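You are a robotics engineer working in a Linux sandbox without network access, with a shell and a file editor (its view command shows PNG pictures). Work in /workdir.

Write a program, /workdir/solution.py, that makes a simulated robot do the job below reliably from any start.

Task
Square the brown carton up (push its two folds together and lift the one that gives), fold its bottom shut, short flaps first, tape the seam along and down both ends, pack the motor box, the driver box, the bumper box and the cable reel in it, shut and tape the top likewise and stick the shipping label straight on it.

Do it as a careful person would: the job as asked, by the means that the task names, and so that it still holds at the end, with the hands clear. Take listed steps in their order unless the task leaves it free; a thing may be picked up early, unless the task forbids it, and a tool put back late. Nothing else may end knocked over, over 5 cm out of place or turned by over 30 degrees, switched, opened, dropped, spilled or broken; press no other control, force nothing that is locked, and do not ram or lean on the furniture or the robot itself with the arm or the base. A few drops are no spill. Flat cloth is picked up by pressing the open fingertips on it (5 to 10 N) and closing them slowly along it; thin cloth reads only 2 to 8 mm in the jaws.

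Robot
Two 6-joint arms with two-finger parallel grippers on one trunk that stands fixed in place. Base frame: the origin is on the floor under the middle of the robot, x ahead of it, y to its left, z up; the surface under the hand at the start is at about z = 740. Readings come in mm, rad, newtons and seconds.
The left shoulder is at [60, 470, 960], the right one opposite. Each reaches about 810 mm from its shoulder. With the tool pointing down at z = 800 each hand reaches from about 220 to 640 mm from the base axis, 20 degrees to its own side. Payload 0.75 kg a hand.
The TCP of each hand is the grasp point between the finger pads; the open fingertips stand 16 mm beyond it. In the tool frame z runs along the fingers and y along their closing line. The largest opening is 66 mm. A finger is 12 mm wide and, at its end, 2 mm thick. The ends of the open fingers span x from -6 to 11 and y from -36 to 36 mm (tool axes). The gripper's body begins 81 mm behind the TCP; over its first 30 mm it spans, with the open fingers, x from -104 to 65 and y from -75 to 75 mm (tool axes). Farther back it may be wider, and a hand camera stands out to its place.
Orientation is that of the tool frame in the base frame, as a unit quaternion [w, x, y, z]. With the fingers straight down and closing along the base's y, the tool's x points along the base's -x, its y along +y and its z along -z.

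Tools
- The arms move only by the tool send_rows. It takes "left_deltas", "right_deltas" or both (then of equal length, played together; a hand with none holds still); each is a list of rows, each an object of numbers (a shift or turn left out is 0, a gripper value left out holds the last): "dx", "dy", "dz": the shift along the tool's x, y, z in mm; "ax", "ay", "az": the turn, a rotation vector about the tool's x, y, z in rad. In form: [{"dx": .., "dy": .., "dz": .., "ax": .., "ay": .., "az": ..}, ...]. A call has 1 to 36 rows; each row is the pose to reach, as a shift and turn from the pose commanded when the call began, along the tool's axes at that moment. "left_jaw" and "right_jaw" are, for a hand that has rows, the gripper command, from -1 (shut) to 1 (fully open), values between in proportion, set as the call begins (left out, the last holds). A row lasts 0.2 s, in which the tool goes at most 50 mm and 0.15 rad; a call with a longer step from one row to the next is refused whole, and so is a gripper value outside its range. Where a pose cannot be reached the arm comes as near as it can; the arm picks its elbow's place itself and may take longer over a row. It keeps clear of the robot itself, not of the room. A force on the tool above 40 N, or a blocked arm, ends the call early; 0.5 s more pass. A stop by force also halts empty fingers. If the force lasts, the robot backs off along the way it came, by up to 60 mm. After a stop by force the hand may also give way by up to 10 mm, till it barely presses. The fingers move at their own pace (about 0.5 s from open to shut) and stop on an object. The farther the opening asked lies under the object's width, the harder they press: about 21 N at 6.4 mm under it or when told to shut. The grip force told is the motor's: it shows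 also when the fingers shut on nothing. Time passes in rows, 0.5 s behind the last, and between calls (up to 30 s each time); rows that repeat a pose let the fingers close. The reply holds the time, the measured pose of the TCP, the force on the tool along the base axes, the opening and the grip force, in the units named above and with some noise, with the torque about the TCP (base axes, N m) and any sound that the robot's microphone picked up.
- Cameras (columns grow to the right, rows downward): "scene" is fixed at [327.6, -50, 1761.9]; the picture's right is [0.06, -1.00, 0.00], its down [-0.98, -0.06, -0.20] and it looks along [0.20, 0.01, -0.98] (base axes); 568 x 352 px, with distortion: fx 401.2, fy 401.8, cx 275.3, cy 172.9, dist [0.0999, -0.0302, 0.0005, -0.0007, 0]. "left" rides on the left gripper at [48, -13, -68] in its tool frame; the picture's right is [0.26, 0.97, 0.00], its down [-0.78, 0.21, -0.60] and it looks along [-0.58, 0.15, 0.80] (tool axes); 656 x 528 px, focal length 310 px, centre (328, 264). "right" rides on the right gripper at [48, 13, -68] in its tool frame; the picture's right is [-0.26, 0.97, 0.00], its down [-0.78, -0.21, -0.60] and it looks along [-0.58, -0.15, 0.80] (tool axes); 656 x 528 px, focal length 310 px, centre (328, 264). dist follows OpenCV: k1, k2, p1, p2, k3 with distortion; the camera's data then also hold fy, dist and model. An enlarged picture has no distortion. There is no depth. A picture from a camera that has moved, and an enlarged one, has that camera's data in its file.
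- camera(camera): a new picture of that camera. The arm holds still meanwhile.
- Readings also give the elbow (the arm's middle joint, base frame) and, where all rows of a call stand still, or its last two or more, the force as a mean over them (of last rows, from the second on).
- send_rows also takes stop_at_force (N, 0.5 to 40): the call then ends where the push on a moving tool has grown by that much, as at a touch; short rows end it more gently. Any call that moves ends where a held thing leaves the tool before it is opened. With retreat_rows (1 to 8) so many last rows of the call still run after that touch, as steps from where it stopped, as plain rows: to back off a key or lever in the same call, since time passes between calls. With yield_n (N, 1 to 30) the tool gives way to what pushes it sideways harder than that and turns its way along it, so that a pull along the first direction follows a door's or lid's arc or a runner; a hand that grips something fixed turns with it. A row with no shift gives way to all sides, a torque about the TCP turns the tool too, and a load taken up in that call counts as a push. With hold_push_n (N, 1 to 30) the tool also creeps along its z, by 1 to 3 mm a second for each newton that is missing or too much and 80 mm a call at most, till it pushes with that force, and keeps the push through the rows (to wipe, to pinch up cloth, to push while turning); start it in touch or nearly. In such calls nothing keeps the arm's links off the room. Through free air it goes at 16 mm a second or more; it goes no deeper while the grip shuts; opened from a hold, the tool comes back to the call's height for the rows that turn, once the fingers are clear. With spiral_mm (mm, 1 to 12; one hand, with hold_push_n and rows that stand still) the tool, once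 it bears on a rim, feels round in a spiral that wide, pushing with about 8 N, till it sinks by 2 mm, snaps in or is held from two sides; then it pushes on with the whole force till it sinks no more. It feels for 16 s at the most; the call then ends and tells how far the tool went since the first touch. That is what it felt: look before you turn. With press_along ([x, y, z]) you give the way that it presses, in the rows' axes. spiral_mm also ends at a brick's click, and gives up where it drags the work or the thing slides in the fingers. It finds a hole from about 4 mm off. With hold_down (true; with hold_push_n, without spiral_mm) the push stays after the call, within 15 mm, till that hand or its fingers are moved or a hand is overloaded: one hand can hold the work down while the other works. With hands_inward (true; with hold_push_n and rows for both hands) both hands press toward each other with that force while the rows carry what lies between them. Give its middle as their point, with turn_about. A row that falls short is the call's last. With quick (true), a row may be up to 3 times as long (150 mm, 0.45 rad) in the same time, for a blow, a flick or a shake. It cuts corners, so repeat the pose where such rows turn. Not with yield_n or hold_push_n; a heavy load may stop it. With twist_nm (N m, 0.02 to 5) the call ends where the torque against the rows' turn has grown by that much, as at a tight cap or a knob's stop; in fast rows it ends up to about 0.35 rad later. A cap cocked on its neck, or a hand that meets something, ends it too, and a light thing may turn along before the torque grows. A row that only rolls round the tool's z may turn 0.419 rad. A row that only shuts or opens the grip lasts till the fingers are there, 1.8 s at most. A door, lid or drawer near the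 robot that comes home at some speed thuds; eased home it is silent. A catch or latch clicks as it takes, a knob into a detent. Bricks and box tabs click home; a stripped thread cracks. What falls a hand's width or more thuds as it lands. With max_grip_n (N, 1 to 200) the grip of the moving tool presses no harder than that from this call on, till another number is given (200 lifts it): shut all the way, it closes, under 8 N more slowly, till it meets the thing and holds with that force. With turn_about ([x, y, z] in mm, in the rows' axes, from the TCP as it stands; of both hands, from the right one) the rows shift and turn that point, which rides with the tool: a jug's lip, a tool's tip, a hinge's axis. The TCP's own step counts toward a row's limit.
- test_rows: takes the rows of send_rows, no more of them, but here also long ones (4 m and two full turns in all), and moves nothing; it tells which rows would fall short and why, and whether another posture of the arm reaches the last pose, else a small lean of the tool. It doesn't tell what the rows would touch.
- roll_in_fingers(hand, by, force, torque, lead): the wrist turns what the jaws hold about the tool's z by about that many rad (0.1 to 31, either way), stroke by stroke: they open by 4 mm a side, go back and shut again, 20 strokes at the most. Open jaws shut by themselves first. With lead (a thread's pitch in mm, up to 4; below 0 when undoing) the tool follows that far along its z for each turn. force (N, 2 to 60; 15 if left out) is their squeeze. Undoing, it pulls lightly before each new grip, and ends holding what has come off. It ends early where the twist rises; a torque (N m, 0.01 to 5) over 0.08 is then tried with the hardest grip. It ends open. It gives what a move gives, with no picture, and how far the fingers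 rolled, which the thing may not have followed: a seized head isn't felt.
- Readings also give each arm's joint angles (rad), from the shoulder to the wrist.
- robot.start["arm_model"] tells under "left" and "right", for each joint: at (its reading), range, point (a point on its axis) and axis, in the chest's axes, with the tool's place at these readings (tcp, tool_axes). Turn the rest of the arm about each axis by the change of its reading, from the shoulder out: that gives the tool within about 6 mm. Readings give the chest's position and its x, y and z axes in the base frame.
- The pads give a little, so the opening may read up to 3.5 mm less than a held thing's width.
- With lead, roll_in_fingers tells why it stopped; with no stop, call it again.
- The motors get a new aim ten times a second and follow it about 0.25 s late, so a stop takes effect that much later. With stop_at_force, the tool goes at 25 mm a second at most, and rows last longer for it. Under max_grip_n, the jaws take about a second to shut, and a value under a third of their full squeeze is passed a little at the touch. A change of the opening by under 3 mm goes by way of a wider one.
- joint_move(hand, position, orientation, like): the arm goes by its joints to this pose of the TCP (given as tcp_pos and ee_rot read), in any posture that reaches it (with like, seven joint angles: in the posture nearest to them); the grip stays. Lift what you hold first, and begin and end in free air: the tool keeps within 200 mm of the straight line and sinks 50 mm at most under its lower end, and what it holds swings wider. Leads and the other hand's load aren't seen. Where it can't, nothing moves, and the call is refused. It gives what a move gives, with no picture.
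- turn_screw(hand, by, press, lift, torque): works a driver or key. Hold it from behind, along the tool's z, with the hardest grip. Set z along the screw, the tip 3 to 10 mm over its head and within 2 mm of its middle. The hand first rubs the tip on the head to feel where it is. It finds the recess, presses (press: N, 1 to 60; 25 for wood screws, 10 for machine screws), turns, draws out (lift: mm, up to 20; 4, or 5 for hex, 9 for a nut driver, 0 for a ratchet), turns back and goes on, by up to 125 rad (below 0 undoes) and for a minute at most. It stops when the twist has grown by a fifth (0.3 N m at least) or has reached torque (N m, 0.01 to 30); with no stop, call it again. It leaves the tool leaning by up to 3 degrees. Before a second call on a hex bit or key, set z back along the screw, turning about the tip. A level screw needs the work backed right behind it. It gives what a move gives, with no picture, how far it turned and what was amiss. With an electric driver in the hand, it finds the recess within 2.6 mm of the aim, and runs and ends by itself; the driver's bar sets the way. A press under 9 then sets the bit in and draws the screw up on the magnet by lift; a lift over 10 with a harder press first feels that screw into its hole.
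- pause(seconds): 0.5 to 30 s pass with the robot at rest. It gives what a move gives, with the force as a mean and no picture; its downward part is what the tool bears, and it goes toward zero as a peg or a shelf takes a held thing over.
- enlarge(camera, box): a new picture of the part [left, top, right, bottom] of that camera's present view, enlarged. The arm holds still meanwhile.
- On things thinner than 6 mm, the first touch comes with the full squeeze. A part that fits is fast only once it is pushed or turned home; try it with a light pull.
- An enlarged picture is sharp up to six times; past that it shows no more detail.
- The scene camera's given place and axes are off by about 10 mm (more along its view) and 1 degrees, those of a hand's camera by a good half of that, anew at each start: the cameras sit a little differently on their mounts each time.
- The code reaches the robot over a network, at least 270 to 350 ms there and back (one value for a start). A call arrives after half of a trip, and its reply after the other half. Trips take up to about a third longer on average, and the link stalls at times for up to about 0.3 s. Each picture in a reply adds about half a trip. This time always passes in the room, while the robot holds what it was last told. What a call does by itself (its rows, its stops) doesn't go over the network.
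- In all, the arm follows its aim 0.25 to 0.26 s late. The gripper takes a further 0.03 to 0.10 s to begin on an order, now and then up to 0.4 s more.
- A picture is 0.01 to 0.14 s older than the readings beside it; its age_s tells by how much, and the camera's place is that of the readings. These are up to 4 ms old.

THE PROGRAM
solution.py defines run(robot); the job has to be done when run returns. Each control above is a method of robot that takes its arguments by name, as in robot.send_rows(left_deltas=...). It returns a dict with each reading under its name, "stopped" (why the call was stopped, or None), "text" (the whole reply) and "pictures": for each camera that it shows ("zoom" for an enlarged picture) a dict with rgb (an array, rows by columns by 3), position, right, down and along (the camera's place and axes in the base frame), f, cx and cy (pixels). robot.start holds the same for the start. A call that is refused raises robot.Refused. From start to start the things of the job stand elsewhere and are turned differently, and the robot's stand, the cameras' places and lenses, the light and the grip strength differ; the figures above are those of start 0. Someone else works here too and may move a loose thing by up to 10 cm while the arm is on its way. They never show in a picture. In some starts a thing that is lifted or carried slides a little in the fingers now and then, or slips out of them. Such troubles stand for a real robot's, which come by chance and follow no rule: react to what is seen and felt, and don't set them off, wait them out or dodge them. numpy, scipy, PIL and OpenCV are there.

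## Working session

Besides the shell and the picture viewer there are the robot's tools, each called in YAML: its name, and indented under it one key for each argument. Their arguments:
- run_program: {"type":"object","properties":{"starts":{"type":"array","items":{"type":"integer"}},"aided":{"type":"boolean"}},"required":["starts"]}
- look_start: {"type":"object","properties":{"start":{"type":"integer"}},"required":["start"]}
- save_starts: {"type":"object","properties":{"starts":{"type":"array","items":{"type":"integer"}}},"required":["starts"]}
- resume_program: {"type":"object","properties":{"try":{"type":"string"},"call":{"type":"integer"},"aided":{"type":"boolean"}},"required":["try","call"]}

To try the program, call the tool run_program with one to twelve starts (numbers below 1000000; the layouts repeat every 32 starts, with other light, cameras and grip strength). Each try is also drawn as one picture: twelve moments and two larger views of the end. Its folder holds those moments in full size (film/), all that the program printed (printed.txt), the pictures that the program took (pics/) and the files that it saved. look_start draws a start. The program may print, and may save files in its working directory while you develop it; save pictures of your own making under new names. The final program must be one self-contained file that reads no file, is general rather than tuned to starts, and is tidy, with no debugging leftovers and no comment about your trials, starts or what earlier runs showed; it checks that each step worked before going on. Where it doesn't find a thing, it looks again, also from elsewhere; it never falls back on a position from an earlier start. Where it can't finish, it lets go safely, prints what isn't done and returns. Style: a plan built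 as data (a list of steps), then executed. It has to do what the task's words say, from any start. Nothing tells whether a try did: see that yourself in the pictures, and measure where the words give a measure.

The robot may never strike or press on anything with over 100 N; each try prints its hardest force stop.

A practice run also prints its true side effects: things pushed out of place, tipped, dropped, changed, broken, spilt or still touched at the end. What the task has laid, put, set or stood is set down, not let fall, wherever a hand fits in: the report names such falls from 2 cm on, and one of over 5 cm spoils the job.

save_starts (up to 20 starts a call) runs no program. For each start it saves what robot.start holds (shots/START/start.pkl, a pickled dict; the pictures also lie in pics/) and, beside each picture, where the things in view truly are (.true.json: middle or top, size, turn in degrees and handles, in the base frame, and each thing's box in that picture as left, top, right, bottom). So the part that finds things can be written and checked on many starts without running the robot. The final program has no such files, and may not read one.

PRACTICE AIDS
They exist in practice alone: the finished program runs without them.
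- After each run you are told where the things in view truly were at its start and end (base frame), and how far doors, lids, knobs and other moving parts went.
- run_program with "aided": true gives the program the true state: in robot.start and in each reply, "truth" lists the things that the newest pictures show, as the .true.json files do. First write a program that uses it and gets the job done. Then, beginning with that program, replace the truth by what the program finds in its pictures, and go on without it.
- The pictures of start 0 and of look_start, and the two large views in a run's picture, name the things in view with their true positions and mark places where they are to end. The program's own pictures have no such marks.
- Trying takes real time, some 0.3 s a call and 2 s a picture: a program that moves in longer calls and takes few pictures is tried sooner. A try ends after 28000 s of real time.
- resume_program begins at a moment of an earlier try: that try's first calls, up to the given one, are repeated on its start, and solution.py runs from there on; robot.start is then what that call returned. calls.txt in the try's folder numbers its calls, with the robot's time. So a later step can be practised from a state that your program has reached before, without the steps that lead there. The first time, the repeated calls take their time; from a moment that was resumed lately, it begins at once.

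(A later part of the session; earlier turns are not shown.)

```bash
cd /workdir && cat src/a_core.py src/b_shapes.py src/c_arm.py
```

```text
import itertools
import re
from collections import Counter, namedtuple
from copy import copy
from functools import lru_cache

import cv2
import numpy as np
from scipy.spatial.transform import Rotation

# ---------------------------------------------------------------- geometry (mm; angles in degrees unless named q)

X, Y, Z = np.eye(3)
inv, norm = np.linalg.inv, np.linalg.norm


def vec(*values):
    return np.array(values, float)


def unit(v):
    return np.asarray(v, float) / norm(v)


def sin(degrees):
    return np.sin(np.radians(degrees))


def cos(degrees):
    return np.cos(np.radians(degrees))


def heading(v):
    return np.degrees(np.arctan2(v[1], v[0]))


def wrap(degrees, period=360):
    return (degrees + period / 2) % period - period / 2


def rot(axis, degrees):
    return Rotation.from_rotvec(unit(axis) * np.radians(degrees)).as_matrix()


def frame(z, x=None, y=None):
    """Rotation with this z axis, and with its x or y axis as near as can be to the one given."""
    z = unit(z)
    x = np.cross(y, z) if x is None else x - z * np.dot(x, z)
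    return np.column_stack([unit(x), np.cross(z, unit(x)), z])


def pose(position=(0, 0, 0), rotation=np.eye(3)):
    matrix = np.eye(4)
    matrix[:3, :3], matrix[:3, 3] = rotation, position
    return matrix


def flat_pose(x, y, z, yaw):
    return pose((x, y, z), rot(Z, yaw))


def small_pose(six):
    return pose(six[:3], Rotation.from_rotvec(six[3:]).as_matrix())


def apply(matrix, points):
    return np.asarray(points, float) @ matrix[:3, :3].T + matrix[:3, 3]


def raised(matrix, height):
    return pose(height * Z) @ matrix


def backed(matrix, distance):
    return matrix @ pose(-distance * Z)


def between(a, b, t):
    turn = Rotation.from_matrix(a[:3, :3].T @ b[:3, :3]).as_rotvec()
    return pose((1 - t) * a[:3, 3] + t * b[:3, 3], a[:3, :3] @ Rotation.from_rotvec(t * turn).as_matrix())


def gap(a, b):
    """Distance and angle between two poses."""
    cosine = (np.trace(a[:3, :3].T @ b[:3, :3]) - 1) / 2
    return norm(a[:3, 3] - b[:3, 3]), np.degrees(np.arccos(np.clip(cosine, -1, 1)))


def rx(q):
    c, s = np.cos(q), np.sin(q)
    return np.array([[1, 0, 0], [0, c, -s], [0, s, c]])


def ry(q):
    c, s = np.cos(q), np.sin(q)
    return np.array([[c, 0, s], [0, 1, 0], [-s, 0, c]])


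def rz(q):
    c, s = np.cos(q), np.sin(q)
    return np.array([[c, -s, 0], [s, c, 0], [0, 0, 1]])


class Trouble(Exception):
    """A step did not go as it should."""


def expect(condition, complaint):
    if not condition:
        raise Trouble(complaint)


# ---------------------------------------------------------------- the shapes of things

Solid = namedtuple('Solid', 'place half sides')  # a prism: a block with 4 sides, a drum with more
TABLE = 740.0


def block(x, y, z, place=np.eye(4)):
    low, high = np.array([x, y, z], float).T
    return Solid(place @ pose((low + high) / 2), np.abs(high - low) / 2, 4)


def drum(x, y, radius, z):
    return block((x - radius, x + radius), (y - radius, y + radius), z)._replace(sides=32)


def moved(place, solids):
    return [solid._replace(place=place @ solid.place) for solid in solids]


@lru_cache
def unit_prism(sides):
    """Corners, face normals and edges (two corners and two faces each, the upright ones last)."""
    k = np.arange(sides)
    after, angles = (k + 1) % sides, 360 * k / sides
    ring = np.column_stack([cos(angles - 180 / sides), sin(angles - 180 / sides), 0 * k]) / cos(180 / sides)
    normals = np.vstack([np.column_stack([cos(angles), sin(angles), 0 * k]), -Z, Z])
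    edges = np.hstack([[k, after, k, 0 * k + sides], [k + sides, after + sides, k, 0 * k + sides + 1],
                       [after, after + sides, k, after]])
    return np.vstack([ring - Z, ring + Z]), normals, edges


def corners(solid):
    return apply(solid.place, unit_prism(solid.sides)[0] * solid.half)


def cloud(solids, spacing=25):
    """Points that fill these solids."""
    points = []
    for solid in solids:
        lattice = np.stack(np.meshgrid(*(np.linspace(-1, 1, 2 + int(2 * half / spacing)) for half in solid.half)), -1)
        lattice = lattice.reshape(-1, 3)
        if solid.sides > 4:
            lattice[:, :2] /= np.maximum(1, norm(lattice[:, :2], axis=1, keepdims=True))
        points.append(apply(solid.place, lattice * solid.half))
    return np.vstack(points)


def within(solid, points):
    return (points - solid.place[:3, 3]) @ solid.place[:3, :3]


def clearance(points, solids):
    """The least distance from these points to these solids; below 0 where one is inside."""
    least = np.inf
    for solid in solids:
        local = within(solid, points)
        out = np.abs(local) - solid.half
        if solid.sides > 4:
            out = np.column_stack([np.hypot(local[:, 0], local[:, 1]) - solid.half[0], out[:, 2]])
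        least = min(least, np.min(norm(np.maximum(out, 0), axis=1) + np.minimum(out.max(1), 0)))
    return least


def carton_shape(walls, *flaps):
    """x runs to the short wall that lies uppermost in the flat carton, y to the long one that does, z to the top.

    walls is 0 when flat and 90 when square; the flaps (bottom, then top; each at +x, +y, -x, -y) are shut at 90.
    """
    across, outward = vec(-cos(walls), sin(walls), 0), vec(sin(walls), cos(walls), 0)
    solids = []
    for side, (middle, out) in enumerate([(110 * X, outward), (75 * across, Y), (-110 * X, -outward), (-75 * across, -Y)]):
        wall = pose(middle + 2 * out, np.column_stack([out, vec(-out[1], out[0], 0), Z]))
        length, height = (110, 48) if side % 2 else (75, 44)
        solids.append(block((-2, 2), (-length, length), (-height, height), wall))
        for end, angle in zip((-1, 1), flaps[side::4]):
            hinge = wall @ pose(end * height * Z, ry(-end * np.radians(angle)))
            solids.append(block((-2, 2), (3 - length, length - 3), (0, end * 76), hinge))
    return solids


def lying(walls):
    """The carton's place when it lies on a long wall: from the table under that wall's middle, with its top along x."""
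    return pose((0, -75 * cos(walls), 4 + 75 * sin(walls)), np.column_stack([Y, Z, X]))


ROLLER = vec(104, -60.5, 2)


def gun_shape():
    """From the middle of the roll, x runs toward the nose and z along the roll's axis."""
    return [drum(0, 0, 53.7, (-22, 26)), drum(0, 0, 36.7, (0, 26.4)), block((-188.5, -59.5), (-36.5, -16), (-13, 14)),
            drum(*ROLLER[:2], 12, (-24, 28))]


def box_shape(length, width, height):
    return [block((-length / 2, length / 2), (-width / 2, width / 2), (-height / 2, height / 2))]


def reel_shape(length, width, height):
    top = height / 2
    return [drum(0, 0, width / 2, (top - 1.5, top)), drum(0, 0, width / 2, (-top, 1.5 - top)),
            drum(0, 0, length / 2 - 5, (1.5 - top, top - 1.5))]


def label_shape():
    """x runs along the label, away from the end that stands over the feeder's edge."""
    return box_shape(114, 76, 0.2)


def feeder_shape():
    """With the label on it, and in the label's frame."""
    return label_shape() + [block((-24, 84), (-59, 59), (-75.5, -1.5))]


def leaflet_shape(length):
    """From the middle of its foot, it leans back along x."""
    return [block((0, length), (-205, 205), (-2, 0), pose(6 * Z, rot(Y, -60)))]


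class Thing:
    """Something on the table: its colours, its shape, and its place and form as last seen."""

    def __init__(self, name, colours, shape, form=(), height=0, yaws=range(-90, 90, 10)):
        self.name, self.colours, self.shape, self.form = name, colours.split(), shape, vec(*form)
        self.place, self.yaws = pose((500, 0, TABLE + height)), yaws

    @property
    def middle(self):
        return self.place[:3, 3]

    def solids(self):
        return moved(self.place, self.shape(*self.form))


# ---------------------------------------------------------------- the arms

HANDS = ('left', 'right')
UPPER_ARM, FOREARM, HAND_LENGTH = 305.9, 300.0, 199.8
ELBOW_CRANK = np.arctan2(60, 300)
WRIST_TO_TOOL = np.array([[0, 0, 1.0], [0, 1, 0], [-1, 0, 0]])
Q_MIN = vec(-3.054, -1.815, 0.035, -3.054, -1.833, -3.054)
Q_MAX = vec(3.054, 1.222, 3.107, 3.054, 2.199, 3.054)
STIFFNESS = vec(80, 250, 210, 80, 45, 11) * 1000  # N mm per rad
TIP = 16.0  # how far the fingertips stand beyond the TCP
OPEN = 66.0


def lean(azimuth, tilt):
    """A direction that is tilted from straight down toward an azimuth."""
    return vec(cos(azimuth) * sin(tilt), sin(azimuth) * sin(tilt), -cos(tilt))


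def attitude(azimuth=0, tilt=0, spin=0):
    """The fingers straight down, spun about the vertical, then tilted toward an azimuth."""
    return rot(vec(sin(azimuth), -cos(azimuth), 0), tilt) @ rot(Z, spin) @ frame(-Z, y=Y)


def tip(point, rotation, spot=(0, 0, TIP)):
    """The tool pose that has a spot of the fingers, by default their very end, at this point."""
    return pose(point, rotation) @ pose(-vec(*spot))


@lru_cache
def fingers(width):
    """Points on the edges of either finger, in the tool frame."""
    return [np.array([(3.5 + x * breadth, side * (width / 2 + y * depth), z)
                      for z, breadth, depth in ((TIP, 6, 2), (-7, 14, 12), (-30, 22, 22), (-52, 30, 32), (-70, 30, 32))
                      for x in (-1, 1) for y in (0, 1)]) for side in (1, -1)]


class Arm:
    """Kinematics of one arm, with the errors of its joints' zeros, its sag and its friction."""

    def __init__(self, name):
        self.name = name
        self.side = 1 if name == 'left' else -1
        self.shoulder = vec(60, 470 * self.side, 960)
        self.q_error, self.base_error = np.zeros(6), np.zeros(3)
        sight = frame(vec(-0.58, 0.15 * self.side, 0.80), x=vec(0.26 * self.side, 0.97, 0))
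        self.mount = self.told_mount = pose((48, -13 * self.side, -68), sight)
        self.body = [block((-20, 20), (-76, 76), (-96, -70)), block((-45, 26), (-32, 32), (-220, -96)),
                     block((36, 65), vec(-14, 14) - 13 * self.side, (-94, -68)), block((-112, -45), (-22, 22), (-140, -97))]
        self.body_points = cloud(self.body)
        self.hold(None)
        self.goal = self.q_goal = self.sent = None  # pose wanted, readings wanted, pose last commanded
        self.rub = np.zeros(6)  # the way that each joint last moved
        self.push = np.zeros(3)
        self.contact = np.zeros(3)  # where in the tool frame a push acts
        self.adrift = False  # the pose last commanded is known only roughly

    def hold(self, thing, grip=np.eye(4), weight=0):
        """Note what the hand holds, the tool's pose in that thing's frame, and how many newtons of it the hand bears."""
        self.thing, self.grip, self.weight = thing, grip, weight

    def chain(self, q):
        """Tool pose, joint axes and points on them, as the robot reckons them from its readings."""
        s = -self.side
        waist = rz(s * q[0])
        elbow = self.shoulder + waist @ ry(q[1] + ELBOW_CRANK)[:, 2] * UPPER_ARM
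        fore = waist @ ry(q[1] + q[2] - np.pi / 2)
        wrist = elbow + fore[:, 0] * FOREARM
        rolled = fore @ rx(s * q[3])
        hand = rolled @ ry(q[4]) @ rx(s * q[5])
        axes = np.array([s * Z, waist[:, 1], waist[:, 1], s * fore[:, 0], rolled[:, 1], s * hand[:, 0]])
        points = np.array([self.shoulder, self.shoulder, elbow, wrist, wrist, wrist])
        return pose(wrist + hand[:, 0] * HAND_LENGTH, hand @ WRIST_TO_TOOL), axes, points

    def true_pose(self, q):
        return pose(self.base_error) @ self.chain(q + self.q_error)[0]

    def swept(self, targets, width):
        """Points all over the hand, and what it holds, at these poses."""
        held = [cloud(moved(inv(self.grip), self.thing.shape(*self.thing.form)))] if self.thing else []
        points = np.vstack([self.body_points, *fingers(width), *held])
        return np.vstack([apply(target, points) for target in targets])

    def solids(self, q):
        """The hand without its fingers, the forearm and the upper arm."""
        tool, _, points = self.chain(q + self.q_error)
        links = [block((-32, 32), (-32, 32), (-20, norm(b - a) + 20), pose(a, frame(b - a, x=Z + X / 100)))
                 for a, b in (points[2:4], points[1:3])]
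        return moved(pose(self.base_error), moved(tool, self.body) + links)

    def wrist(self, target):
        return target[:3, 3] - target[:3, 2] * HAND_LENGTH - self.base_error - self.shoulder

    def postures(self, target):
        """Joint readings at which the tool truly has this pose, as far as the arm reaches: wrist bent down, then up."""
        s, wrist = -self.side, self.wrist(target)
        reach = np.clip(norm(wrist), 100, UPPER_ARM + FOREARM - 2)
        waist = np.arctan2(wrist[1], wrist[0])
        q1 = (np.arctan2(np.hypot(*wrist[:2]), wrist[2]) - ELBOW_CRANK
              - np.arccos((UPPER_ARM ** 2 + reach ** 2 - FOREARM ** 2) / (2 * UPPER_ARM * reach)))
        q2 = ELBOW_CRANK + np.arccos((reach ** 2 - UPPER_ARM ** 2 - FOREARM ** 2) / (2 * UPPER_ARM * FOREARM))
        rest = (rz(waist) @ ry(q1 + q2 - np.pi / 2)).T @ target[:3, :3] @ WRIST_TO_TOOL.T
        bend = np.arccos(np.clip(rest[0, 0], -1, 1))
        return [vec(s * waist, q1, q2, s * np.arctan2(k * rest[1, 0], -k * rest[2, 0]), k * bend,
                    s * np.arctan2(k * rest[0, 1], k * rest[0, 2])) - self.q_error for k in (1, -1)]

    def solve(self, target, near=None):
        options = self.postures(target)
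        if near is None:
            return options[int(abs(options[0][3]) > 2.6)]
        return min(options, key=lambda q: np.abs(q - near).sum())

    def margin(self, target):
        """Roughly how many mm a pose is from full stretch, from a joint's end and from a straight wrist."""
        slack = UPPER_ARM + FOREARM - 12 - norm(self.wrist(target))
        q = self.solve(target)
        ends = np.minimum(q - Q_MIN, Q_MAX - q) - vec(0.05, 0.03, 0.03, 0.1, 0.1, 0.05)
        return min(slack, 150 * ends.min(), 100 * (abs(q[4]) - 0.15))

    def aloft(self, target, level):
        """The pose with its wrist raised to a level, and drawn in as far as it has to be."""
        wrist = self.wrist(target)
        rise = max(0, level - self.shoulder[2] - wrist[2])
        span = np.sqrt(max(norm(wrist), 580) ** 2 - (wrist[2] + rise) ** 2)
        return pose((*wrist[:2] * min(0, span / norm(wrist[:2]) - 1), rise)) @ target

    def sweep(self, first, last):
        """Poses, one row apart, that lead from one posture to another with all joints turning evenly."""
        count = 1 + int(np.abs(last - first).max() / 0.2)
        while True:
            poses = [self.true_pose(q) for q in np.linspace(first, last, count + 1)]
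            excess = max(np.max(np.divide(gap(a, b), (40, 7))) for a, b in zip(poses, poses[1:]))
            if excess <= 1:
                return poses
            count = int(count * excess) + 1

    def looking(self, eye, target, spin=0):
        """The pose that has the hand's camera at eye, with the target in the part of its picture that is free."""
        free = self.mount[:3, 2] - 0.35 * self.mount[:3, 1]
        rotation = frame(np.subtract(target, eye), x=-vec(cos(spin), sin(spin), 0)) @ frame(free, x=X).T
        return tip(eye, rotation, self.mount[:3, 3])

    def command(self, q, push):
        """The pose to command so that the joints come to q and the tool exerts this force."""
        self.rub = np.clip(self.rub + (q - self.q_goal) / 0.004, -1, 1)
        self.q_goal = q
        tool, axes, points = self.chain(q)
        upper, fore, along, across = (axes @ np.cross(v, -Z) for v in (
            unit(points[2] - points[1]), unit(points[3] - points[2]), tool[:3, 2], tool[:3, 0]))
        sag = (vec(0, 17, 0, 0, 0, 0) * upper + vec(0, 12.3, 9.9, 0, 0, 0) * fore
               + vec(0, 3, 3.6, 10.5, 6.8, 0) * along + vec(0, -1.3, 1.5, -1.6, -2.5, 0) * across) / 1000
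        sag -= self.weight * np.cross(axes, (tool @ inv(self.grip))[:3, 3] - points)[:, 2] / STIFFNESS
        effort = np.cross(axes, apply(tool, self.contact) - points) @ push / STIFFNESS - sag
        friction = vec(4.6, 3.6, 6.3, 5, 3.8, 7.4) / 1000 + vec(0, 0.48, 0.45, 0, 0, 0) * np.abs(effort)
        return self.chain(q + effort + friction * self.rub)[0]
```

```bash
cd /workdir && cat src/d_sight.py src/e_rig.py
```

```text
# ---------------------------------------------------------------- pictures

# Logarithms of red over green, blue over green and brightness, less those of the table.
COLOURS = dict(table=(0, 0, -0.1), brown=(0.12, -0.11, -0.5), white=(-0.08, 0.19, 0.1), pink=(0.24, 0.28, -0.3),
               blue=(-0.55, 0.7, -0.7), red=(0.9, 0.08, -1.1), orange=(0.36, -0.55, -0.6), green=(-0.7, 0, -0.7),
               dark=(-0.1, 0.22, -1.5))


def sample(image, pixels, outside=None):
    """The image's values at a table of pixels."""
    border = dict(borderMode=cv2.BORDER_REPLICATE) if outside is None else dict(borderValue=(outside,) * 3)
    return cv2.remap(np.float32(image), np.float32(np.clip(pixels, -9, 9999)), None, cv2.INTER_LINEAR, **border)


def painted(shape, point_sets):
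    """A mask of the convex hulls of these sets of pixels."""
    mask = np.zeros(shape, np.uint8)
    for points in point_sets:
        cv2.fillConvexPoly(mask, cv2.convexHull(np.int32(np.clip(points, -3e4, 3e4) * 8)), 1, shift=3)
    return mask


def grown(mask, pixels):
    return cv2.dilate(np.uint8(mask), np.ones((2 * pixels + 1,) * 2, np.uint8))


class View:
    """A picture, the lens and place of the camera that took it, and how the arms stood."""

    def __init__(self, camera, picture, q, widths):
        self.camera, self.q, self.widths = camera, q, widths
        self.place = self.told = pose(picture['position'], frame(vec(*picture['along']), x=vec(*picture['right'])))
        self.focal = vec(picture['f'], picture.get('fy') or picture['f'])
        self.centre = vec(picture['cx'], picture['cy']) - 0.5
        self.dist = None if picture.get('dist') is None else vec(*picture['dist'])
        red, green, blue = cv2.split(np.log(cv2.GaussianBlur(np.float32(picture['rgb']), (0, 0), 0.8) + 4))
        self.tones, self.shape = np.dstack([red - green, blue - green, green]), green.shape
        self.shades = np.sqrt(cv2.GaussianBlur(np.float32(picture['rgb']), (0, 0), 0.7) / 128)
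        self.colours = self.dim = self.hidden = None

    def distort(self, plain):
        if self.dist is None:
            return plain
        k1, k2, p1, p2, k3 = self.dist
        x, y = plain[..., 0], plain[..., 1]
        r = np.minimum(x * x + y * y, 2)
        gain = 1 + r * (k1 + r * (k2 + r * k3))
        return np.stack([x * gain + 2 * p1 * x * y + p2 * (r + 2 * x * x),
                         y * gain + 2 * p2 * x * y + p1 * (r + 2 * y * y)], -1)

    def pixels(self, points):
        local = (points - self.place[:3, 3]) @ self.place[:3, :3]
        return self.centre + self.focal * self.distort(local[..., :2] / np.maximum(local[..., 2:], 1.0))

    def tones_at(self, points):
        tones = sample(self.tones, self.pixels(points)[None], np.nan)[0]
        return tones[np.isfinite(tones[:, 0])]

    def sort_colours(self, table):
        """Name each pixel's colour. The exposure changes, so the table's brightness is brought up to date."""
        bare = norm(self.tones[..., :2] - table[:2], axis=2) < 0.04
        if bare.mean() > 0.03:
            table[2] = np.percentile(self.tones[bare, 2], 65)
        self.dim = self.tones[..., 2] < table[2] - 0.9
        weighed = np.float32((self.tones - table) * (1, 0.8, 0.15))
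        self.colours = np.argmin([np.square(weighed - np.float32(vec(*colour) * (1, 0.8, 0.15))).sum(2)
                                  for colour in COLOURS.values()], 0)

    def coloured(self, *names):
        return np.isin(self.colours, [list(COLOURS).index(name) for name in names])

    def mask_out(self, parts):
        ahead = [part for part in parts if np.median((part - self.place[:3, 3]) @ self.place[:3, 2]) > 20]
        body = painted(self.shape, map(self.pixels, ahead))
        black = np.uint8(self.coloured('dark') | (self.camera in HANDS) & self.dim) & grown(body, 30)
        black = cv2.morphologyEx(black, cv2.MORPH_OPEN, np.ones((5, 5), np.uint8)) | 1 - grown(1 - body, 10)
        self.hidden = grown(cv2.morphologyEx(black, cv2.MORPH_CLOSE, np.ones((9, 9), np.uint8)), 3)

    def on_level(self, points, z):
        """Where the lines of sight through these points meet a level plane."""
        eye = self.place[:3, 3]
        return eye + (points - eye) * ((z - eye[2]) / np.minimum(points[..., 2:] - eye[2], -1))


def grid(low, high, step, z):
    x, y = np.meshgrid(np.arange(low[0], high[0], step), np.arange(low[1], high[1], step))
    return np.dstack([x, y, 0 * x + z])


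def spot(view, thing, radius, yaws, others=(), table=(-np.inf, np.inf)):
    """Put the thing where, within a radius and turned by one of the yaws, its outline best covers its colours.

    Returns how well it does, up to 1. What other solids cover, or what lies beyond the table, counts for little.
    """
    z, solids = thing.middle[2], thing.solids()
    size = max(norm(view.on_level(corners(solid), z) - thing.middle, axis=1).max() for solid in solids)
    step = max(1.5, size / 50)
    half, rim = int(1.2 * size / step) + 8, 4
    reach = half + int(radius / step)
    points = grid(thing.middle - reach * step, thing.middle + (reach + 0.5) * step, step, z)
    taken = painted(view.shape, [view.pixels(corners(solid)) for solid in others])
    own = np.where(view.hidden | grown(taken, 2), 0.3, view.coloured(*thing.colours))
    own, best = sample(own, view.pixels(points), 0.3), (-1, thing.place)
    ground = view.on_level(points, TABLE)[..., :2]
    own[np.any((ground < table[0]) | (ground > table[1]), 2)] *= 0.3
    for yaw in yaws:
        turn = flat_pose(*thing.middle, yaw) @ pose(-thing.middle)
        inside = painted((2 * half + 1,) * 2, [(view.on_level(corners(solid), z) - thing.middle)[:, :2] / step + half
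                                               for solid in moved(turn, solids)])
        around = grown(inside, rim) - inside
        scores = cv2.matchTemplate(own, np.float32(inside / inside.sum() - around / around.sum()), cv2.TM_CCORR)
        _, score, _, (column, row) = cv2.minMaxLoc(scores)
        if score > best[0]:
            best = score, pose(points[row + half, column + half] - thing.middle) @ turn @ thing.place
    thing.place = best[1]
    return best[0]


def outline(view, solids, others, spacing=7):
    """Points on the edges in view: the solid that each belongs to, its place in it, and the edge's normal in the picture."""
    eye, rows = view.place[:3, 3], []
    for index, solid in enumerate(solids):
        ends, normals, (a, b, one, other) = unit_prism(solid.sides)
        facing = normals @ (within(solid, eye) / solid.half) > 1
        smooth = (solid.sides > 4) & (other < solid.sides)
        shown = np.where(smooth, facing[one] ^ facing[other], facing[one] | facing[other])
        a, b = ends[a[shown]] * solid.half, ends[b[shown]] * solid.half
        first, last = (ray / norm(ray, axis=1, keepdims=True) for ray in (a - within(solid, eye), b - within(solid, eye)))
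        run = np.cumsum(np.append(0, norm(first - last, axis=1) * view.focal[0]))
        edge, share = np.divmod(np.interp(np.arange(spacing / 2, run[-1], spacing), run, np.arange(len(run))), 1)
        a, b = a[np.int32(edge)], b[np.int32(edge)]
        local = a + (b - a) * share[:, None]
        rows.append(np.column_stack([0 * edge + index, local / solid.half, apply(solid.place, local),
                                     apply(solid.place, local + (b - a) / 100)]))
    rows = np.vstack(rows)
    index, points = np.int32(rows[:, 0]), rows[:, 4:7]
    pixels = view.pixels(points)
    along = view.pixels(rows[:, 7:]) - pixels
    keep = np.all((pixels > 3) & (pixels < vec(*view.shape[::-1]) - 4), 1)
    keep[keep] = view.hidden[tuple(np.int32(pixels[keep].T[::-1]))] == 0
    for number, solid in enumerate([*solids, *others]):
        normals = unit_prism(solid.sides)[1] / (solid.half + 0.3)
        start = within(solid, points) @ normals.T
        slope = normals @ within(solid, eye) - start + 1e-12
        crossing = (1 - start) / slope
        keep &= (index == number) | (np.where(slope < 0, crossing, 0).max(1, initial=0)
                                     > np.where(slope > 0, crossing, 1).min(1, initial=1))
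    return index[keep], rows[keep, 1:4], along[keep, ::-1] * (1, -1) / norm(along[keep], axis=1, keepdims=True)


class Edges:
    """The edges that a picture shows within reach of those of a thing: of its colours, or of any kind."""

    def __init__(self, view, thing, reach, by_colour, others):
        solids = thing.solids()
        self.view, self.thing = view, thing
        self.index, self.local, self.normals = outline(view, solids, others)
        self.pixels = view.pixels(self.points(solids))
        self.offsets = self.weights = np.zeros((0, 2 * reach + 1))
        if not len(self.index):
            return
        steps = np.arange(-reach - 4, reach + 5)
        lines = self.pixels[:, None] + self.normals[:, None] * steps[:, None]
        strip = [lines + self.normals[:, None, ::-1] * (k, -k) for k in (-2.5, -1.2, 0, 1.2, 2.5)]
        if by_colour:
            inside = sample(painted(view.shape, [view.pixels(corners(solid)) for solid in solids]), lines)
            own = cv2.GaussianBlur(np.float32(view.coloured(*thing.colours)), (0, 0), 1.5)
            profile = np.mean([sample(own, line) for line in strip], 0)
            strength = (profile[:, 6:] - profile[:, :-6]) * np.round(inside[:, [reach + 6]] - inside[:, [reach + 2]])
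            faint, clear = 0.4, 0.8
        else:
            profile = np.mean([sample(view.shades, line) for line in strip], 0)
            change = profile[:, 4:-2] - profile[:, 2:-4]
            strength = norm(2.5 * change - 1.5 * change.mean(2, keepdims=True), axis=2)
            faint, clear = 0.025, 0.08
        before, here, after = strength[:, :-2], strength[:, 1:-1], strength[:, 2:]
        peak = (here > before) & (here >= after) & (sample(view.hidden, lines[:, 4:-4], 1) == 0)
        self.offsets = steps[4:-4] + peak * (after - before) / np.maximum(4 * here - 2 * before - 2 * after, 1e-6)
        self.weights = peak * np.clip((here - faint) / (clear - faint), 0, 1)

    def points(self, solids):
        places = np.array([solid.place * [*solid.half, 1] for solid in solids])[self.index]
        return np.einsum('nij,nj->ni', places[:, :3, :3], self.local) + places[:, :3, 3]

    def shifts(self, solids):
        return np.sum((self.view.pixels(self.points(solids)) - self.pixels) * self.normals, 1)


COARSE, FINE = ((14, True), (6, False), (3, False)), ((8, False), (4, False))


def adjust(sightings, change, spread, rounds, others=(), first=None):
    """Find the numbers, likely to lie within spread, with which change() brings the things' edges onto the pictures'.

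    Returns the share of the edge points of each sighting (view, thing) that the picture bears out.
    """
    things = list(dict.fromkeys(thing for _, thing in sightings))
    axes = np.diag(spread)[np.asarray(spread) > 0]
    value = np.zeros(len(axes)) if first is None else first / spread

    def shifts(trial):
        change(trial @ axes)
        solids = {thing: thing.solids() for thing in things}
        return np.concatenate([edges.shifts(solids[edges.thing]) for edges in found])

    for reach, by_colour in rounds:
        found = [Edges(view, thing, reach, by_colour,
                       [*others, *(solid for other in things if other is not thing for solid in other.solids())])
                 for view, thing in sightings]
        offsets, weights = np.vstack([edges.offsets for edges in found]), np.vstack([edges.weights for edges in found])
        slopes = np.column_stack([shifts(value + 1e-4 * axis) * 1e4 for axis in np.eye(len(axes))])
        step = np.zeros(len(axes))
        for blur in np.geomspace(0.6 * reach, max(0.7, reach / 8), 12):
            pull = weights * np.exp(-0.5 * ((offsets - (slopes @ step)[:, None]) / blur) ** 2)
            total = pull.sum(1) + 1e-9
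            weighed = slopes.T * (total / (total + 0.2) / (2 + blur ** 2))
            step = np.linalg.solve(weighed @ slopes + np.eye(len(axes)), weighed @ ((pull * offsets).sum(1) / total) - value)
        value += step
        misses = np.abs(offsets - shifts(value)[:, None])
    borne = np.any((weights > 0.2) & (misses < 1.3), 1)
    return [part.sum() / max(len(part), 12) for part in np.split(borne, np.cumsum([len(e.index) for e in found])[:-1])]


def refine(thing, views, spread=(10, 10, 0, 0, 0, 0.1), form_spread=0, rounds=COARSE, others=()):
    """Fit a thing's place (shifts in mm, turns in rad) and form to these pictures."""
    place, form = thing.place, thing.form

    def change(numbers):
        thing.place = pose(place[:3, 3]) @ small_pose(numbers[:6]) @ pose(rotation=place[:3, :3])
        thing.form = form + numbers[6:]

    return np.mean(adjust([(view, thing) for view in views], change, [*spread, *(0 * form + form_spread)], rounds, others))


def calibrate(rig, sightings, rounds):
    """Fit the errors of the joints' zeros and of the cameras' places, together with the places of the things seen."""
    places = {thing: thing.place for _, thing in sightings}
    views = list(dict.fromkeys(view for view, _ in sightings))

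    def change(numbers):
        rig.set_errors(numbers[:36])
        for (thing, place), (x, y, yaw) in zip(places.items(), numbers[36:].reshape(-1, 3)):
            thing.place = flat_pose(*(place[:3, 3] + (x, y, 0)), yaw) @ pose(rotation=place[:3, :3])
        for view, play in zip(views, numbers[-6 * len(views):].reshape(-1, 6)):
            view.place = rig.camera_place(view) @ small_pose(play * (view.camera in HANDS))

    arm = [0.015, 0.005, 0.005, 0.04, 0.04, 0.06, 5, 5, 3, 5, 5, 5, 0.01, 0.01, 0.01]
    spread = arm * 2 + [10, 10, 15, 0.017, 0.017, 0.017] + [40, 40, 5] * len(places) + ([0.4] * 3 + [0.002] * 3) * len(views)
    return adjust(sightings, change, spread, rounds, first=np.pad(rig.errors, (0, len(spread) - 36)))


# ---------------------------------------------------------------- the robot

def jaw(width):
    return float(np.clip(2 * width / OPEN - 1, -1, 1))


class Rig:
    """The robot, spoken to in true poses."""

    def __init__(self, robot):
        self.robot, self.reading = robot, robot.start
        self.arms = {name: Arm(name) for name in HANDS}
        self.errors, self.scene_error = np.zeros(36), np.eye(4)
        self.table_tones = {}
        self.scene = View('scene', robot.start['pictures']['scene'], None, None)
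        for name in HANDS:
            self.adopt(name)

    def call(self, tool, **arguments):
        reply = getattr(self.robot, tool)(**arguments)
        if 'left_tcp_pos' in reply:
            self.reading = reply
        return reply

    def q(self, hand):
        return np.delete(self.reading[hand + '_joint angles'], 2)

    def where(self, hand):
        return self.arms[hand].true_pose(self.q(hand))

    def lag(self, hand):
        return (self.where(hand) - self.arms[hand].goal)[:3, 3]

    def width(self, hand):
        return self.reading[hand + '_width']

    def lost(self, hand):
        return self.arms[hand].weight > 0 and self.width(hand) < 12

    def adopt(self, hand):
        """Take the place that the arm has got to as its goal."""
        arm = self.arms[hand]
        arm.q_goal, arm.goal, arm.push = self.q(hand), self.where(hand), np.zeros(3)
        arm.sent, arm.adrift = arm.command(arm.q_goal, arm.push), True

    def anchor(self, hand):
        """Command the goal outright, so that the next rows start from a pose that is known."""
        arm = self.arms[hand]
        turn = np.roll(Rotation.from_matrix(arm.sent[:3, :3]).as_quat(), 1)
        self.call('joint_move', hand=hand, position=arm.sent[:3, 3].tolist(), orientation=turn.tolist(),
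                  like=np.insert(arm.q_goal, 2, 0).tolist())
        arm.adrift = False

    def move(self, speed=160, turn=32, rest=0, push=None, **options):
        """Take left= and right= through their poses in step; push= gives the forces to end with."""
        paths = {hand: options.pop(hand) for hand in HANDS if hand in options}
        paths = {hand: path if isinstance(path, list) else [path] for hand, path in paths.items()}
        legs = max(map(len, paths.values()))
        paths = {hand: [self.arms[hand].goal] + path + path[-1:] * (legs - len(path)) for hand, path in paths.items()}
        rows = []
        for leg in range(legs):
            size = max(np.max(np.divide(gap(*path[leg:leg + 2]), (speed, turn))) for path in paths.values())
            count = max(1, int(np.ceil(size / 0.2 - 1e-6)))
            rows += [{hand: between(*path[leg:leg + 2], (i + 1) / count) for hand, path in paths.items()}
                     for i in range(count)]
        forces = {hand: np.linspace(self.arms[hand].push, (push or {}).get(hand, np.zeros(3)), min(len(rows), 4) + 1)[1:]
                  for hand in paths}
        rows += rows[-1:] * rest
        first = 0
        while first < len(rows):
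            for hand in paths:
                arm = self.arms[hand]
                origin, deltas = inv(arm.sent), []
                for i in range(first, min(first + 36, len(rows))):
                    arm.goal, arm.push = rows[i][hand], forces[hand][min(i, len(forces[hand]) - 1)]
                    wanted = arm.command(arm.solve(arm.goal, arm.q_goal), arm.push)
                    arm.sent = between(arm.sent, wanted, 1 / max(1, *np.divide(gap(arm.sent, wanted), (49, 8.4))))
                    step = origin @ arm.sent
                    values = [*step[:3, 3], *Rotation.from_matrix(step[:3, :3]).as_rotvec()]
                    deltas.append(dict(zip(('dx', 'dy', 'dz', 'ax', 'ay', 'az'), map(float, values))))
                options[hand + '_deltas'] = deltas
            stopped = self.call('send_rows', **options)['stopped']
            if stopped:
                for hand in paths:
                    self.adopt(hand)
                expect('held thing' in stopped and not any(map(self.lost, paths)), f'a move was stopped: {stopped}')
            first += max(1, int(re.search(r'\d+|$', stopped).group() or 36)) if stopped else 36

    def jaws(self, rest=2, **options):
        """Set the openings of left= and right=, in mm."""
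        for hand in HANDS:
            if hand in options:
                options[hand + '_jaw'] = jaw(options[hand])
                options[hand] = self.arms[hand].goal
        self.move(rest=rest, push={hand: arm.push for hand, arm in self.arms.items()}, **options)

    def set_errors(self, errors):
        self.errors, self.scene_error = errors, small_pose(errors[30:])
        for arm, own in zip(self.arms.values(), errors[:30].reshape(2, 15)):
            arm.q_error, arm.base_error, arm.mount = own[:6], own[6:9], arm.told_mount @ small_pose(own[9:])
            arm.goal = arm.true_pose(arm.q_goal)

    def camera_place(self, view):
        if view.camera == 'scene':
            return view.told @ self.scene_error
        arm = self.arms[view.camera]
        return arm.true_pose(view.q[view.camera]) @ arm.mount

    def develop(self, view):
        """Work out where a picture was taken, what colours it shows and what the robot hides in it."""
        view.place = self.camera_place(view)
        if view.camera in self.table_tones:
            view.sort_colours(self.table_tones[view.camera])
            parts = []
            for hand, arm in self.arms.items():
                parts += [apply(arm.true_pose(view.q[hand]), finger) for finger in fingers(view.widths[hand])]
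                parts += [corners(solid) for solid in arm.solids(view.q[hand]) if hand != view.camera]
            view.mask_out(parts)
        return view

    def view(self, camera, box=None):
        if box is None:
            picture = self.call('camera', camera=camera)['pictures'][camera]
        else:
            picture = self.call('enlarge', camera=camera, box=[int(v) for v in box])['pictures']['zoom']
        return self.develop(View(camera, picture, {hand: self.q(hand) for hand in HANDS},
                                 {hand: self.width(hand) for hand in HANDS}))

    def close_up(self, points, rim):
        """An enlarged scene picture that shows these points and about rim mm around them."""
        self.scene.place = self.camera_place(self.scene)
        pixels, whole = self.scene.pixels(points), vec(*self.scene.shape[::-1])
        size = whole * np.clip(np.max((np.ptp(pixels, axis=0) + 0.8 * rim) / whole), 1 / 6, 1)
        corner = np.clip((pixels.min(0) + pixels.max(0) - size) / 2, 0, whole - size)
        return self.view('scene', [*corner, *(corner + size)])
```

```bash
cd /workdir && cat src/f_bench.py src/g_poses.py
```

```text
# ---------------------------------------------------------------- the bench

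PLATFORM = block((-200, 185), (-800, 800), (0, 843))  # the robot's own, with the distance that its arms keep from it
TABLE_TOP = block((0, 1200), (-1200, 1200), (0, TABLE))


def brighter_half(tones):
    return np.median(tones[tones[:, 2] > np.percentile(tones[:, 2], 40)], 0)


def resting(arm):
    return pose((250, 580 * arm.side, 1080), attitude())


class Bench:
    """The table and the things on it as last seen, and the robot that looks and moves among them."""

    def __init__(self, rig):
        self.rig, self.arms = rig, rig.arms
        self.carton = Thing('brown carton', 'brown orange', carton_shape, [2] + [0] * 8, 0, range(-90, 90, 5))
        self.carton.place = self.carton.place @ lying(2)
        self.leaflet = Thing('leaflet', 'white brown orange', leaflet_shape, [120], 0, range(-24, 25, 3))
        self.feeder = Thing('label feeder', 'white dark', feeder_shape, (), 75.5, range(-60, 61, 6))
        self.gun = Thing('tape gun', 'red orange', gun_shape, (), 29, range(-180, 180, 6))
        self.label = Thing('shipping label', 'white dark', label_shape)
        self.goods = {good.name: good for good in (Thing('bumper box', 'blue', box_shape, (66, 46, 32), 16),
                                                   Thing('driver box', 'pink', box_shape, (72, 48, 22), 11),
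                                                   Thing('motor box', 'white', box_shape, (52, 48, 38), 19),
                                                   Thing('cable reel', 'white green', reel_shape, (54, 54, 34), 17, [0]))}
        self.things = []  # those that stand on the table
        self.table = None  # its lowest and its highest x and y
        self.spots = {}  # where the carton is to be for each kind of work
        self.homes = {}  # where each hand took what it holds
        self.rips = Counter()  # how often tape was heard to unwind on each end wall

    def solids(self, *left_out):
        left_out += tuple(arm.thing for arm in self.arms.values())
        return [solid for thing in self.things if thing not in left_out for solid in thing.solids()]

    def footing(self, points):
        """How far these points are inside the table's edges."""
        return min(np.min(points[..., :2] - self.table[0]), np.min(self.table[1] - points[..., :2]))

    def ease(self, hand, targets, width, solids):
        """The least room, in mm, that an arm has at these poses."""
        arm = self.arms[hand]
        margin = min(map(arm.margin, targets))
        return margin if margin < 0 else min(margin, clearance(arm.swept(targets, width), [*solids, PLATFORM]))

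    def route(self, hand, target, solids):
        """A way to the target that rises as far as it must to clear the solids."""
        arm, ways = self.arms[hand], []
        for level in range(900, 1300, 35):
            ends = [arm.solve(arm.aloft(end, level), q) for end, q in ((arm.goal, arm.q_goal), (target, arm.solve(target)))]
            poses = arm.sweep(*np.clip(ends, Q_MIN + 0.03, Q_MAX - 0.03))
            room = clearance(arm.swept(poses, OPEN), solids)
            ways.append((min(room, 25) + level / 200 * (1 if room < 0 else -1), poses + [target]))
            if room > 25:
                break
        return max(ways, key=lambda way: way[0])[1]

    def go(self, **options):
        """Take left= and right= through free air to their poses."""
        hands = [hand for hand in HANDS if hand in options]
        solids = [PLATFORM, TABLE_TOP, *self.solids()]
        solids += [solid for hand, arm in self.arms.items() if hand not in hands for solid in arm.solids(arm.q_goal)]
        options.update({hand: self.route(hand, options[hand], solids) for hand in hands})
        self.rig.move(speed=200, turn=35, **options)
        for hand in hands:
            if self.arms[hand].adrift or np.abs(self.rig.q(hand) - self.arms[hand].q_goal).max() > 0.06:
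                self.rig.anchor(hand)

    def park(self, *hands):
        self.go(**{hand: resting(self.arms[hand]) for hand in hands or HANDS})

    def find_table(self, view):
        self.rig.table_tones['scene'] = brighter_half(view.tones_at(grid((330, -560), (720, 300), 8, TABLE).reshape(-1, 3)))
        points = grid((150, -950), (1000, 950), 5, TABLE)
        bare = np.uint8(sample(self.rig.develop(view).coloured('table'), view.pixels(points), 0) > 0.5)
        bare = points[cv2.erode(bare, np.ones((11, 11), np.uint8)) > 0]
        self.table = bare.min(0)[:2] - 25, bare.max(0)[:2] + 25
        return bare

    def close_up(self, thing, rim=70):
        return self.rig.close_up(np.vstack([corners(solid) for solid in thing.solids()]), rim)

    def recognise(self, thing, view, radius, yaws, states):
        """Give the thing the likeliest of these states (place, form), fitted to the picture. Tells how sure that is."""
        others, fits = self.solids(thing), []
        for thing.place, thing.form in states:
            higher = [solid for solid in others if corners(solid)[:, 2].max() > thing.middle[2]]
            cover = spot(view, thing, radius, yaws, higher, self.table)
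            bend = 3 * (thing is self.carton and thing.form[0] > 10)
            fits.append((refine(thing, [view], form_spread=bend, others=others) * (cover > 0.3), thing.place, thing.form))
        support, thing.place, thing.form = max(fits, key=lambda fit: fit[0])
        return support

    def glances(self, thing):
        """Pictures to seek a thing in: of its last place, of the whole table with the arms away, and from either hand."""
        yield self.close_up(thing), 130
        self.park()
        spot(self.rig.view('scene'), thing, 800, thing.yaws, self.solids(thing), self.table)
        yield self.close_up(thing), 800
        for hand, arm in self.arms.items():
            self.go(**{hand: arm.looking((400, 300 * arm.side, 1150), (450, 100 * arm.side, TABLE))})
            view = self.rig.view(hand)
            self.park(hand)
            yield view, 800

    def find(self, thing, states=None):
        """Bring a thing's place up to date. Returns the picture that it was found in."""
        states = states or [(thing.place, thing.form)]
        thing.place, thing.form = states[0]
        for view, radius in self.glances(thing):
            if self.recognise(thing, view, radius, thing.yaws, states) > 0.5:
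                return view
            thing.place, thing.form = states[0]
        raise Trouble(f'the {thing.name} is nowhere to be seen')

    def confirm(self, thing, hand):
        """Make sure with the hand's own camera that a thing is where it should be, and see where exactly."""
        support = self.recognise(thing, self.rig.view(hand), 12, [0], [(thing.place, thing.form)])
        expect(support > 0.4, f'the {thing.name} is not where it should be')

    def approach(self, **options):
        """Go to the carton, and make sure that it has not been moved meanwhile."""
        self.go(**options)
        carton, state = self.carton, (self.carton.place, self.carton.form)
        support = self.recognise(carton, self.close_up(carton), 20, [0], [state])
        expect(support > 0.4 and np.all(np.less(gap(carton.place, state[0]), (6, 3))), 'the carton has been moved')
        carton.place, carton.form = state

    def check_hold(self, hand):
        """Make sure that the hand still has its thing, and see how that sits in the fingers."""
        arm, view, tool = self.arms[hand], self.rig.view(hand), self.rig.where(hand)
        expect(not self.rig.lost(hand), f'the {arm.thing.name} has slipped out of the fingers')

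        def change(numbers):
            arm.thing.place = tool @ small_pose(numbers) @ inv(arm.grip)

        fits = [(0.5, arm.grip)]
        for rounds in (((12, False), *FINE), ((25, False), (12, False), *FINE), ((60, True), (30, True), *COARSE)):
            change(np.zeros(6))
            support, = adjust([(view, arm.thing)], change, (5, 1, 5, 0.02, 0.2, 0.02), rounds)
            fits.append((support, inv(arm.thing.place) @ tool))
        arm.grip = max(fits, key=lambda fit: fit[0])[1]


# ---------------------------------------------------------------- where the hands go on the carton

def flat_frame(carton):
    """On the table under the long wall that the carton lies on; its folds are at y = 110 and y = -260."""
    return carton.place @ inv(lying(carton.form[0]))


def top_frame(place):
    """Between the upper hinges of the long walls of a carton in this place; x runs away from the left arm."""
    return flat_pose(*place[:2, 3], place[2, 3] + 48, wrap(heading(place[:, 0]) + 60, 180) - 60)


def standing(spot, end):
    """The place of a carton that stands on a spot with its top (1) or its bottom (-1) up."""
    return spot @ pose((0, 0, 50 if end > 0 else 124), np.diag([1, end, end]))


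def pressing(arm, point):
    """Shut fingers on a point, leaning as far as the arm's reach asks. Only the very ends of the fingers have grip."""
    way = (point - arm.shoulder)[:2]
    return tip(point, attitude(heading(way), np.interp(norm(way), (480, 680), (0, 41)), heading(way)))


def dragging(arms, flat, height):
    return dict(left=pressing(arms['left'], apply(flat, (-60, 70, 11 + height))),
                right=pressing(arms['right'], apply(flat, (0, -190, 12 + height))))


def pinning(x, z):
    """Shut fingers over the lower long flap, which stands out from under the upper layer by 4 mm."""
    return tip((x, 55, z), attitude(0, 45, -90), (4, -1, TIP))


def lifting(y, z):
    """The lower one of the open fingers, as a ramp for the free fold."""
    return tip((-25, y, z), attitude(90, 25), (0, -OPEN / 2, TIP))


def swinging(walls):
    """The lifting finger with the walls at this angle: under the fold at first, later behind the wall."""
    if walls < 65:
        return lifting(-107 - 150 * cos(walls), max(0, 150 * sin(walls) - 6))
    below = np.interp(walls, (85, 115), (14, 29))
    radius = 150 - (below - 4 - 4 * cos(walls)) / sin(walls)
    return lifting(-110 - radius * cos(walls) - 4 * sin(walls), 8 + 150 * sin(walls) - below)


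def pinching(place):
    """On the bottom flap that is uppermost in the lying carton. At first it is bent up a little, for the wrist's sake."""
    bend = np.interp(-place[2, 2], (0, 0.2), (10, 0))
    return place @ pose((0, 77, -102), rot(X, bend)) @ tip(8 * Z, frame((sin(22), 0, cos(22)), y=-Y))


def tipping(start, spot):
    """The carton's places from where it lies or stands, rolling up over its edge, to standing bottom up on a spot."""
    first, yaw = np.degrees(np.arcsin(np.clip(-start[2, 2], -1, 1))), heading(start[:, 0])
    for t in np.linspace(0, 1, 26):
        angle, up = np.interp(t, (0, 0.6), (first, 90)), np.interp(t, (0.2, 0.35, 0.92, 1), (0, 20, 20, 0))
        x, y = between(start, spot, np.interp(t, (0.3 * sin(first), 0.6), (0, 1)))[:2, 3]
        turn = wrap(heading(spot[:, 0]) - yaw) * np.interp(t, (0.3, 0.92), (0, 1))
        yield pose((x, y, TABLE + 79 * cos(angle) + 124 * sin(angle) + up), rot(Z, yaw + turn) @ rot(X, 90 + angle))


def pivoting(axle, out=0):
    """A corner of either hand's shut fingers on the end walls, where the axle's x passes through them."""
    return dict(left=axle @ tip(-(114 + out) * X, rot(X, 48) @ attitude(0, 53) @ rot(Z, -13), (-2, 0, TIP)),
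                right=axle @ tip((114 + out) * X, rot(X, 40) @ attitude(180, 54) @ rot(Z, -13), (9, 0, TIP)))


def roofing(end, angle, up=0):
    """The inner one of the open fingers slanting over the edge of a short flap, so that it folds it by pressing down."""
    slant = np.interp(angle, (45, 90), (30, 0))
    face = max(angle, 24 + slant)
    inward, height = 76 * sin(angle) - 22 * sin(face) - 3 * cos(face), 76 * cos(angle) - 22 * cos(face) + 3 * sin(face)
    rotation = rot(X, 16) @ rot(Y, -end * slant) @ attitude(spin=90)
    return tip((end * (112 - inward), 18, height - 4 + up), rotation, (0, end * OPEN / 2, TIP))


def creasing(end, width, z):
    """The fingers astride an end wall and its folded flap."""
    return tip((end * (114 - width / 2), 18, z - 4), rot(X, 16) @ attitude(spin=90))


def folding(top, angle, out=0, up=0):
    """Either hand's shut fingers behind its long flap."""
    y, z = 77 + out - 60 * sin(angle) + 7 * cos(angle), up + 60 * cos(angle) + 4 * sin(angle)
    return dict(left=top @ tip((-40, y, z), attitude(-10, 38)), right=top @ tip((-40, -y, z), attitude(125, 50, 125)))


SEAM_HOLD = tip((-75, 0, 4), attitude(0, 38))
FLAP_HOLD = tip((-30, 56, 2), attitude(-60, 47, -60))


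def gun_grip(droop):
    """The tool's pose in the gun's frame. Once it is lifted, the gun droops in the fingers."""
    return pose((-76 + droop / 16, -26, -2 - droop / 9), attitude(0, 25 + droop, 180))


def taping(x, z, pitch, y=0):
    """The gun's place with its roller at this point; with a pitch of 0 it points straight down."""
    return pose((x, y, z), rot(Y, pitch) @ np.column_stack([-Z, X, -Y])) @ pose(-ROLLER)


LABEL_GRIP = tip((-42, 0, 0), frame(lean(0, 62), y=Z), (3.5, 0, TIP))


def smoothing(x, z):
    """Both open fingertips across the label."""
    return tip((x, 0, z), attitude(180, 35), (3.5, 0, TIP))


def good_grip(good, tilt, depth):
    """The tool's pose in the frame of one of the goods, with the fingertips that far below its top."""
    return tip(good.form[2] / 2 * Z, attitude(0, tilt), (3.5, 0, TIP - depth / cos(tilt)))


def slot(y, z, up=0):
    """A place in the carton between its short flaps, or on the way down to it; x runs toward the nearer long wall."""
    inward, slant = np.interp(up, (90, 140), (0, 20)), np.interp(z + up, (60, 200), (2, 14))
    return pose((0, y - inward * np.sign(y), z + up - 94), rot(Y, -slant) @ rot(Z, 90 * np.sign(y)))


# ---------------------------------------------------------------- where the carton goes on the table

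Needs = namedtuple('Needs', 'poses points feet')  # (hand, pose, width) to reach; points to be free; points to be on the table
FLAT_POINTS = cloud([block((-124, 124), (-260, 110), (0, 12))])


def listed(*pairs):
    return [(hand, target, 0) for pair in pairs for hand, target in pair.items()]


def needs_to_drag(bench, halfway):
    ends = flat_frame(bench.carton), bench.spots['square']
    ways = [between(halfway, end, t) for end in ends for t in (0.4, 0.8)] + [halfway]
    return Needs(listed(*(dragging(bench.arms, way, 0) for way in (*ends, halfway))),
                 np.vstack([apply(way, FLAT_POINTS) for way in ways]), apply(halfway, [(-60, 70, 0), (0, -190, 0)]))


def needs_to_square(bench, spot):
    poses = [('left', spot @ pinning(x, z), 0) for x, z in ((-114, 4), (-138, 0))]
    poses += [('right', spot @ target, OPEN) for target in (lifting(-275, 0), swinging(137))]
    poses += [('right', backed(pinching(spot @ lying(90)), back), 33) for back in (0, 50)] + listed(dragging(bench.arms, spot, 0))
    leaning = block((-120, 120), (0, 150), (-4, 0), pose((0, 110, 4), rot(X, 43)))
    return Needs(poses, apply(spot, np.vstack([FLAT_POINTS, cloud([leaning])])),
                 apply(spot, [(-138, 55, 0), (-25, -275, 0), (-60, -110, 0)]))


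def needs_to_turn(spot):
    poses = listed(*(pivoting(spot @ pose((0, y, z)), 15) for y, z in ((14, 88), (-60, 180))))
    solids = [block((-120, 120), (-140, 90), (0, 170), spot)]
    return Needs(poses, cloud(solids), corners(block((-90, 90), (-50, 50), (0, 0), spot)))


def needs_to_shut(bench, spot):
    needs = needs_to_turn(spot)
    for top in (top_frame(standing(spot, end)) for end in (-1, 1)):
        guns = [top @ taping(*place) for place in ((136, -45, 24), (-134, -48, -62), (-175, -40, -25))]
        needs.poses.extend([('left', top @ hold, 44) for hold in (SEAM_HOLD, FLAP_HOLD)]
                           + [('right', top @ roofing(end, 0, 20), OPEN) for end in (-1, 1)]
                           + [('right', top @ creasing(end, 60, -33), 60) for end in (-1, 1)]
                           + [('right', gun @ gun_grip(27), 22) for gun in guns]
                           + listed(folding(top, 0, 20), folding(top, 90)))
    needs.poses.append(('right', backed(pinching(standing(spot, -1)), 40), 33))
    return needs._replace(points=np.vstack([needs.points, *(cloud(moved(gun, gun_shape())) for gun in guns)]))


def needs_to_pack(bench, spot):
    needs, top = needs_to_turn(spot), top_frame(standing(spot, 1))
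    needs.poses.extend(('left', top @ slot(y, 30, up) @ pose(20 * Z, attitude(0, 25)), 56)
                       for y in (-35, 40) for up in (30, 175))
    return needs


WORK = dict(square=(needs_to_square, (450, -140, -20)), shut=(needs_to_shut, (420, -140, -42)),
            pack=(needs_to_pack, (390, -20, -60)))  # what each kind of work needs, and where the arms do it best


def hand_points(bench, needs):
    return np.vstack([bench.arms[hand].swept([target], width) for hand, target, width in needs.poses])


def margins(bench, needs):
    """The room, in mm, that is left for each of these needs among the things that stay where they are."""
    hands = hand_points(bench, needs)
    points = np.vstack([needs.points, hands])
    return vec(*(clearance(points, thing.solids()) - 8 for thing in (bench.feeder, bench.leaflet, bench.gun)),
               clearance(hands, [PLATFORM]), bench.footing(needs.feet) - 5,
               *(bench.arms[hand].margin(target) + 8 for hand, target, _ in needs.poses))


def best_spot(bench, needs, start):
    """Shift and turn a spot on the table for as long as that gives the work more room."""
    @lru_cache(None)
    def strain(x, y, turn):
        room = margins(bench, needs(bench, flat_pose(start[0] + x, start[1] + y, TABLE, start[2] + turn / 3)))
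        return np.exp(-room / 8).sum() + norm((x, y, turn)) / 300

    shift = np.zeros(3)
    for step in (24, 12, 6):
        last = None
        while not np.array_equal(shift, last):
            last = shift
            shift = min(last + step * np.array(list(itertools.product((0, -1, 1), repeat=3))), key=lambda s: strain(*s))
    return flat_pose(start[0] + shift[0], start[1] + shift[1], TABLE, start[2] + shift[2] / 3)
```

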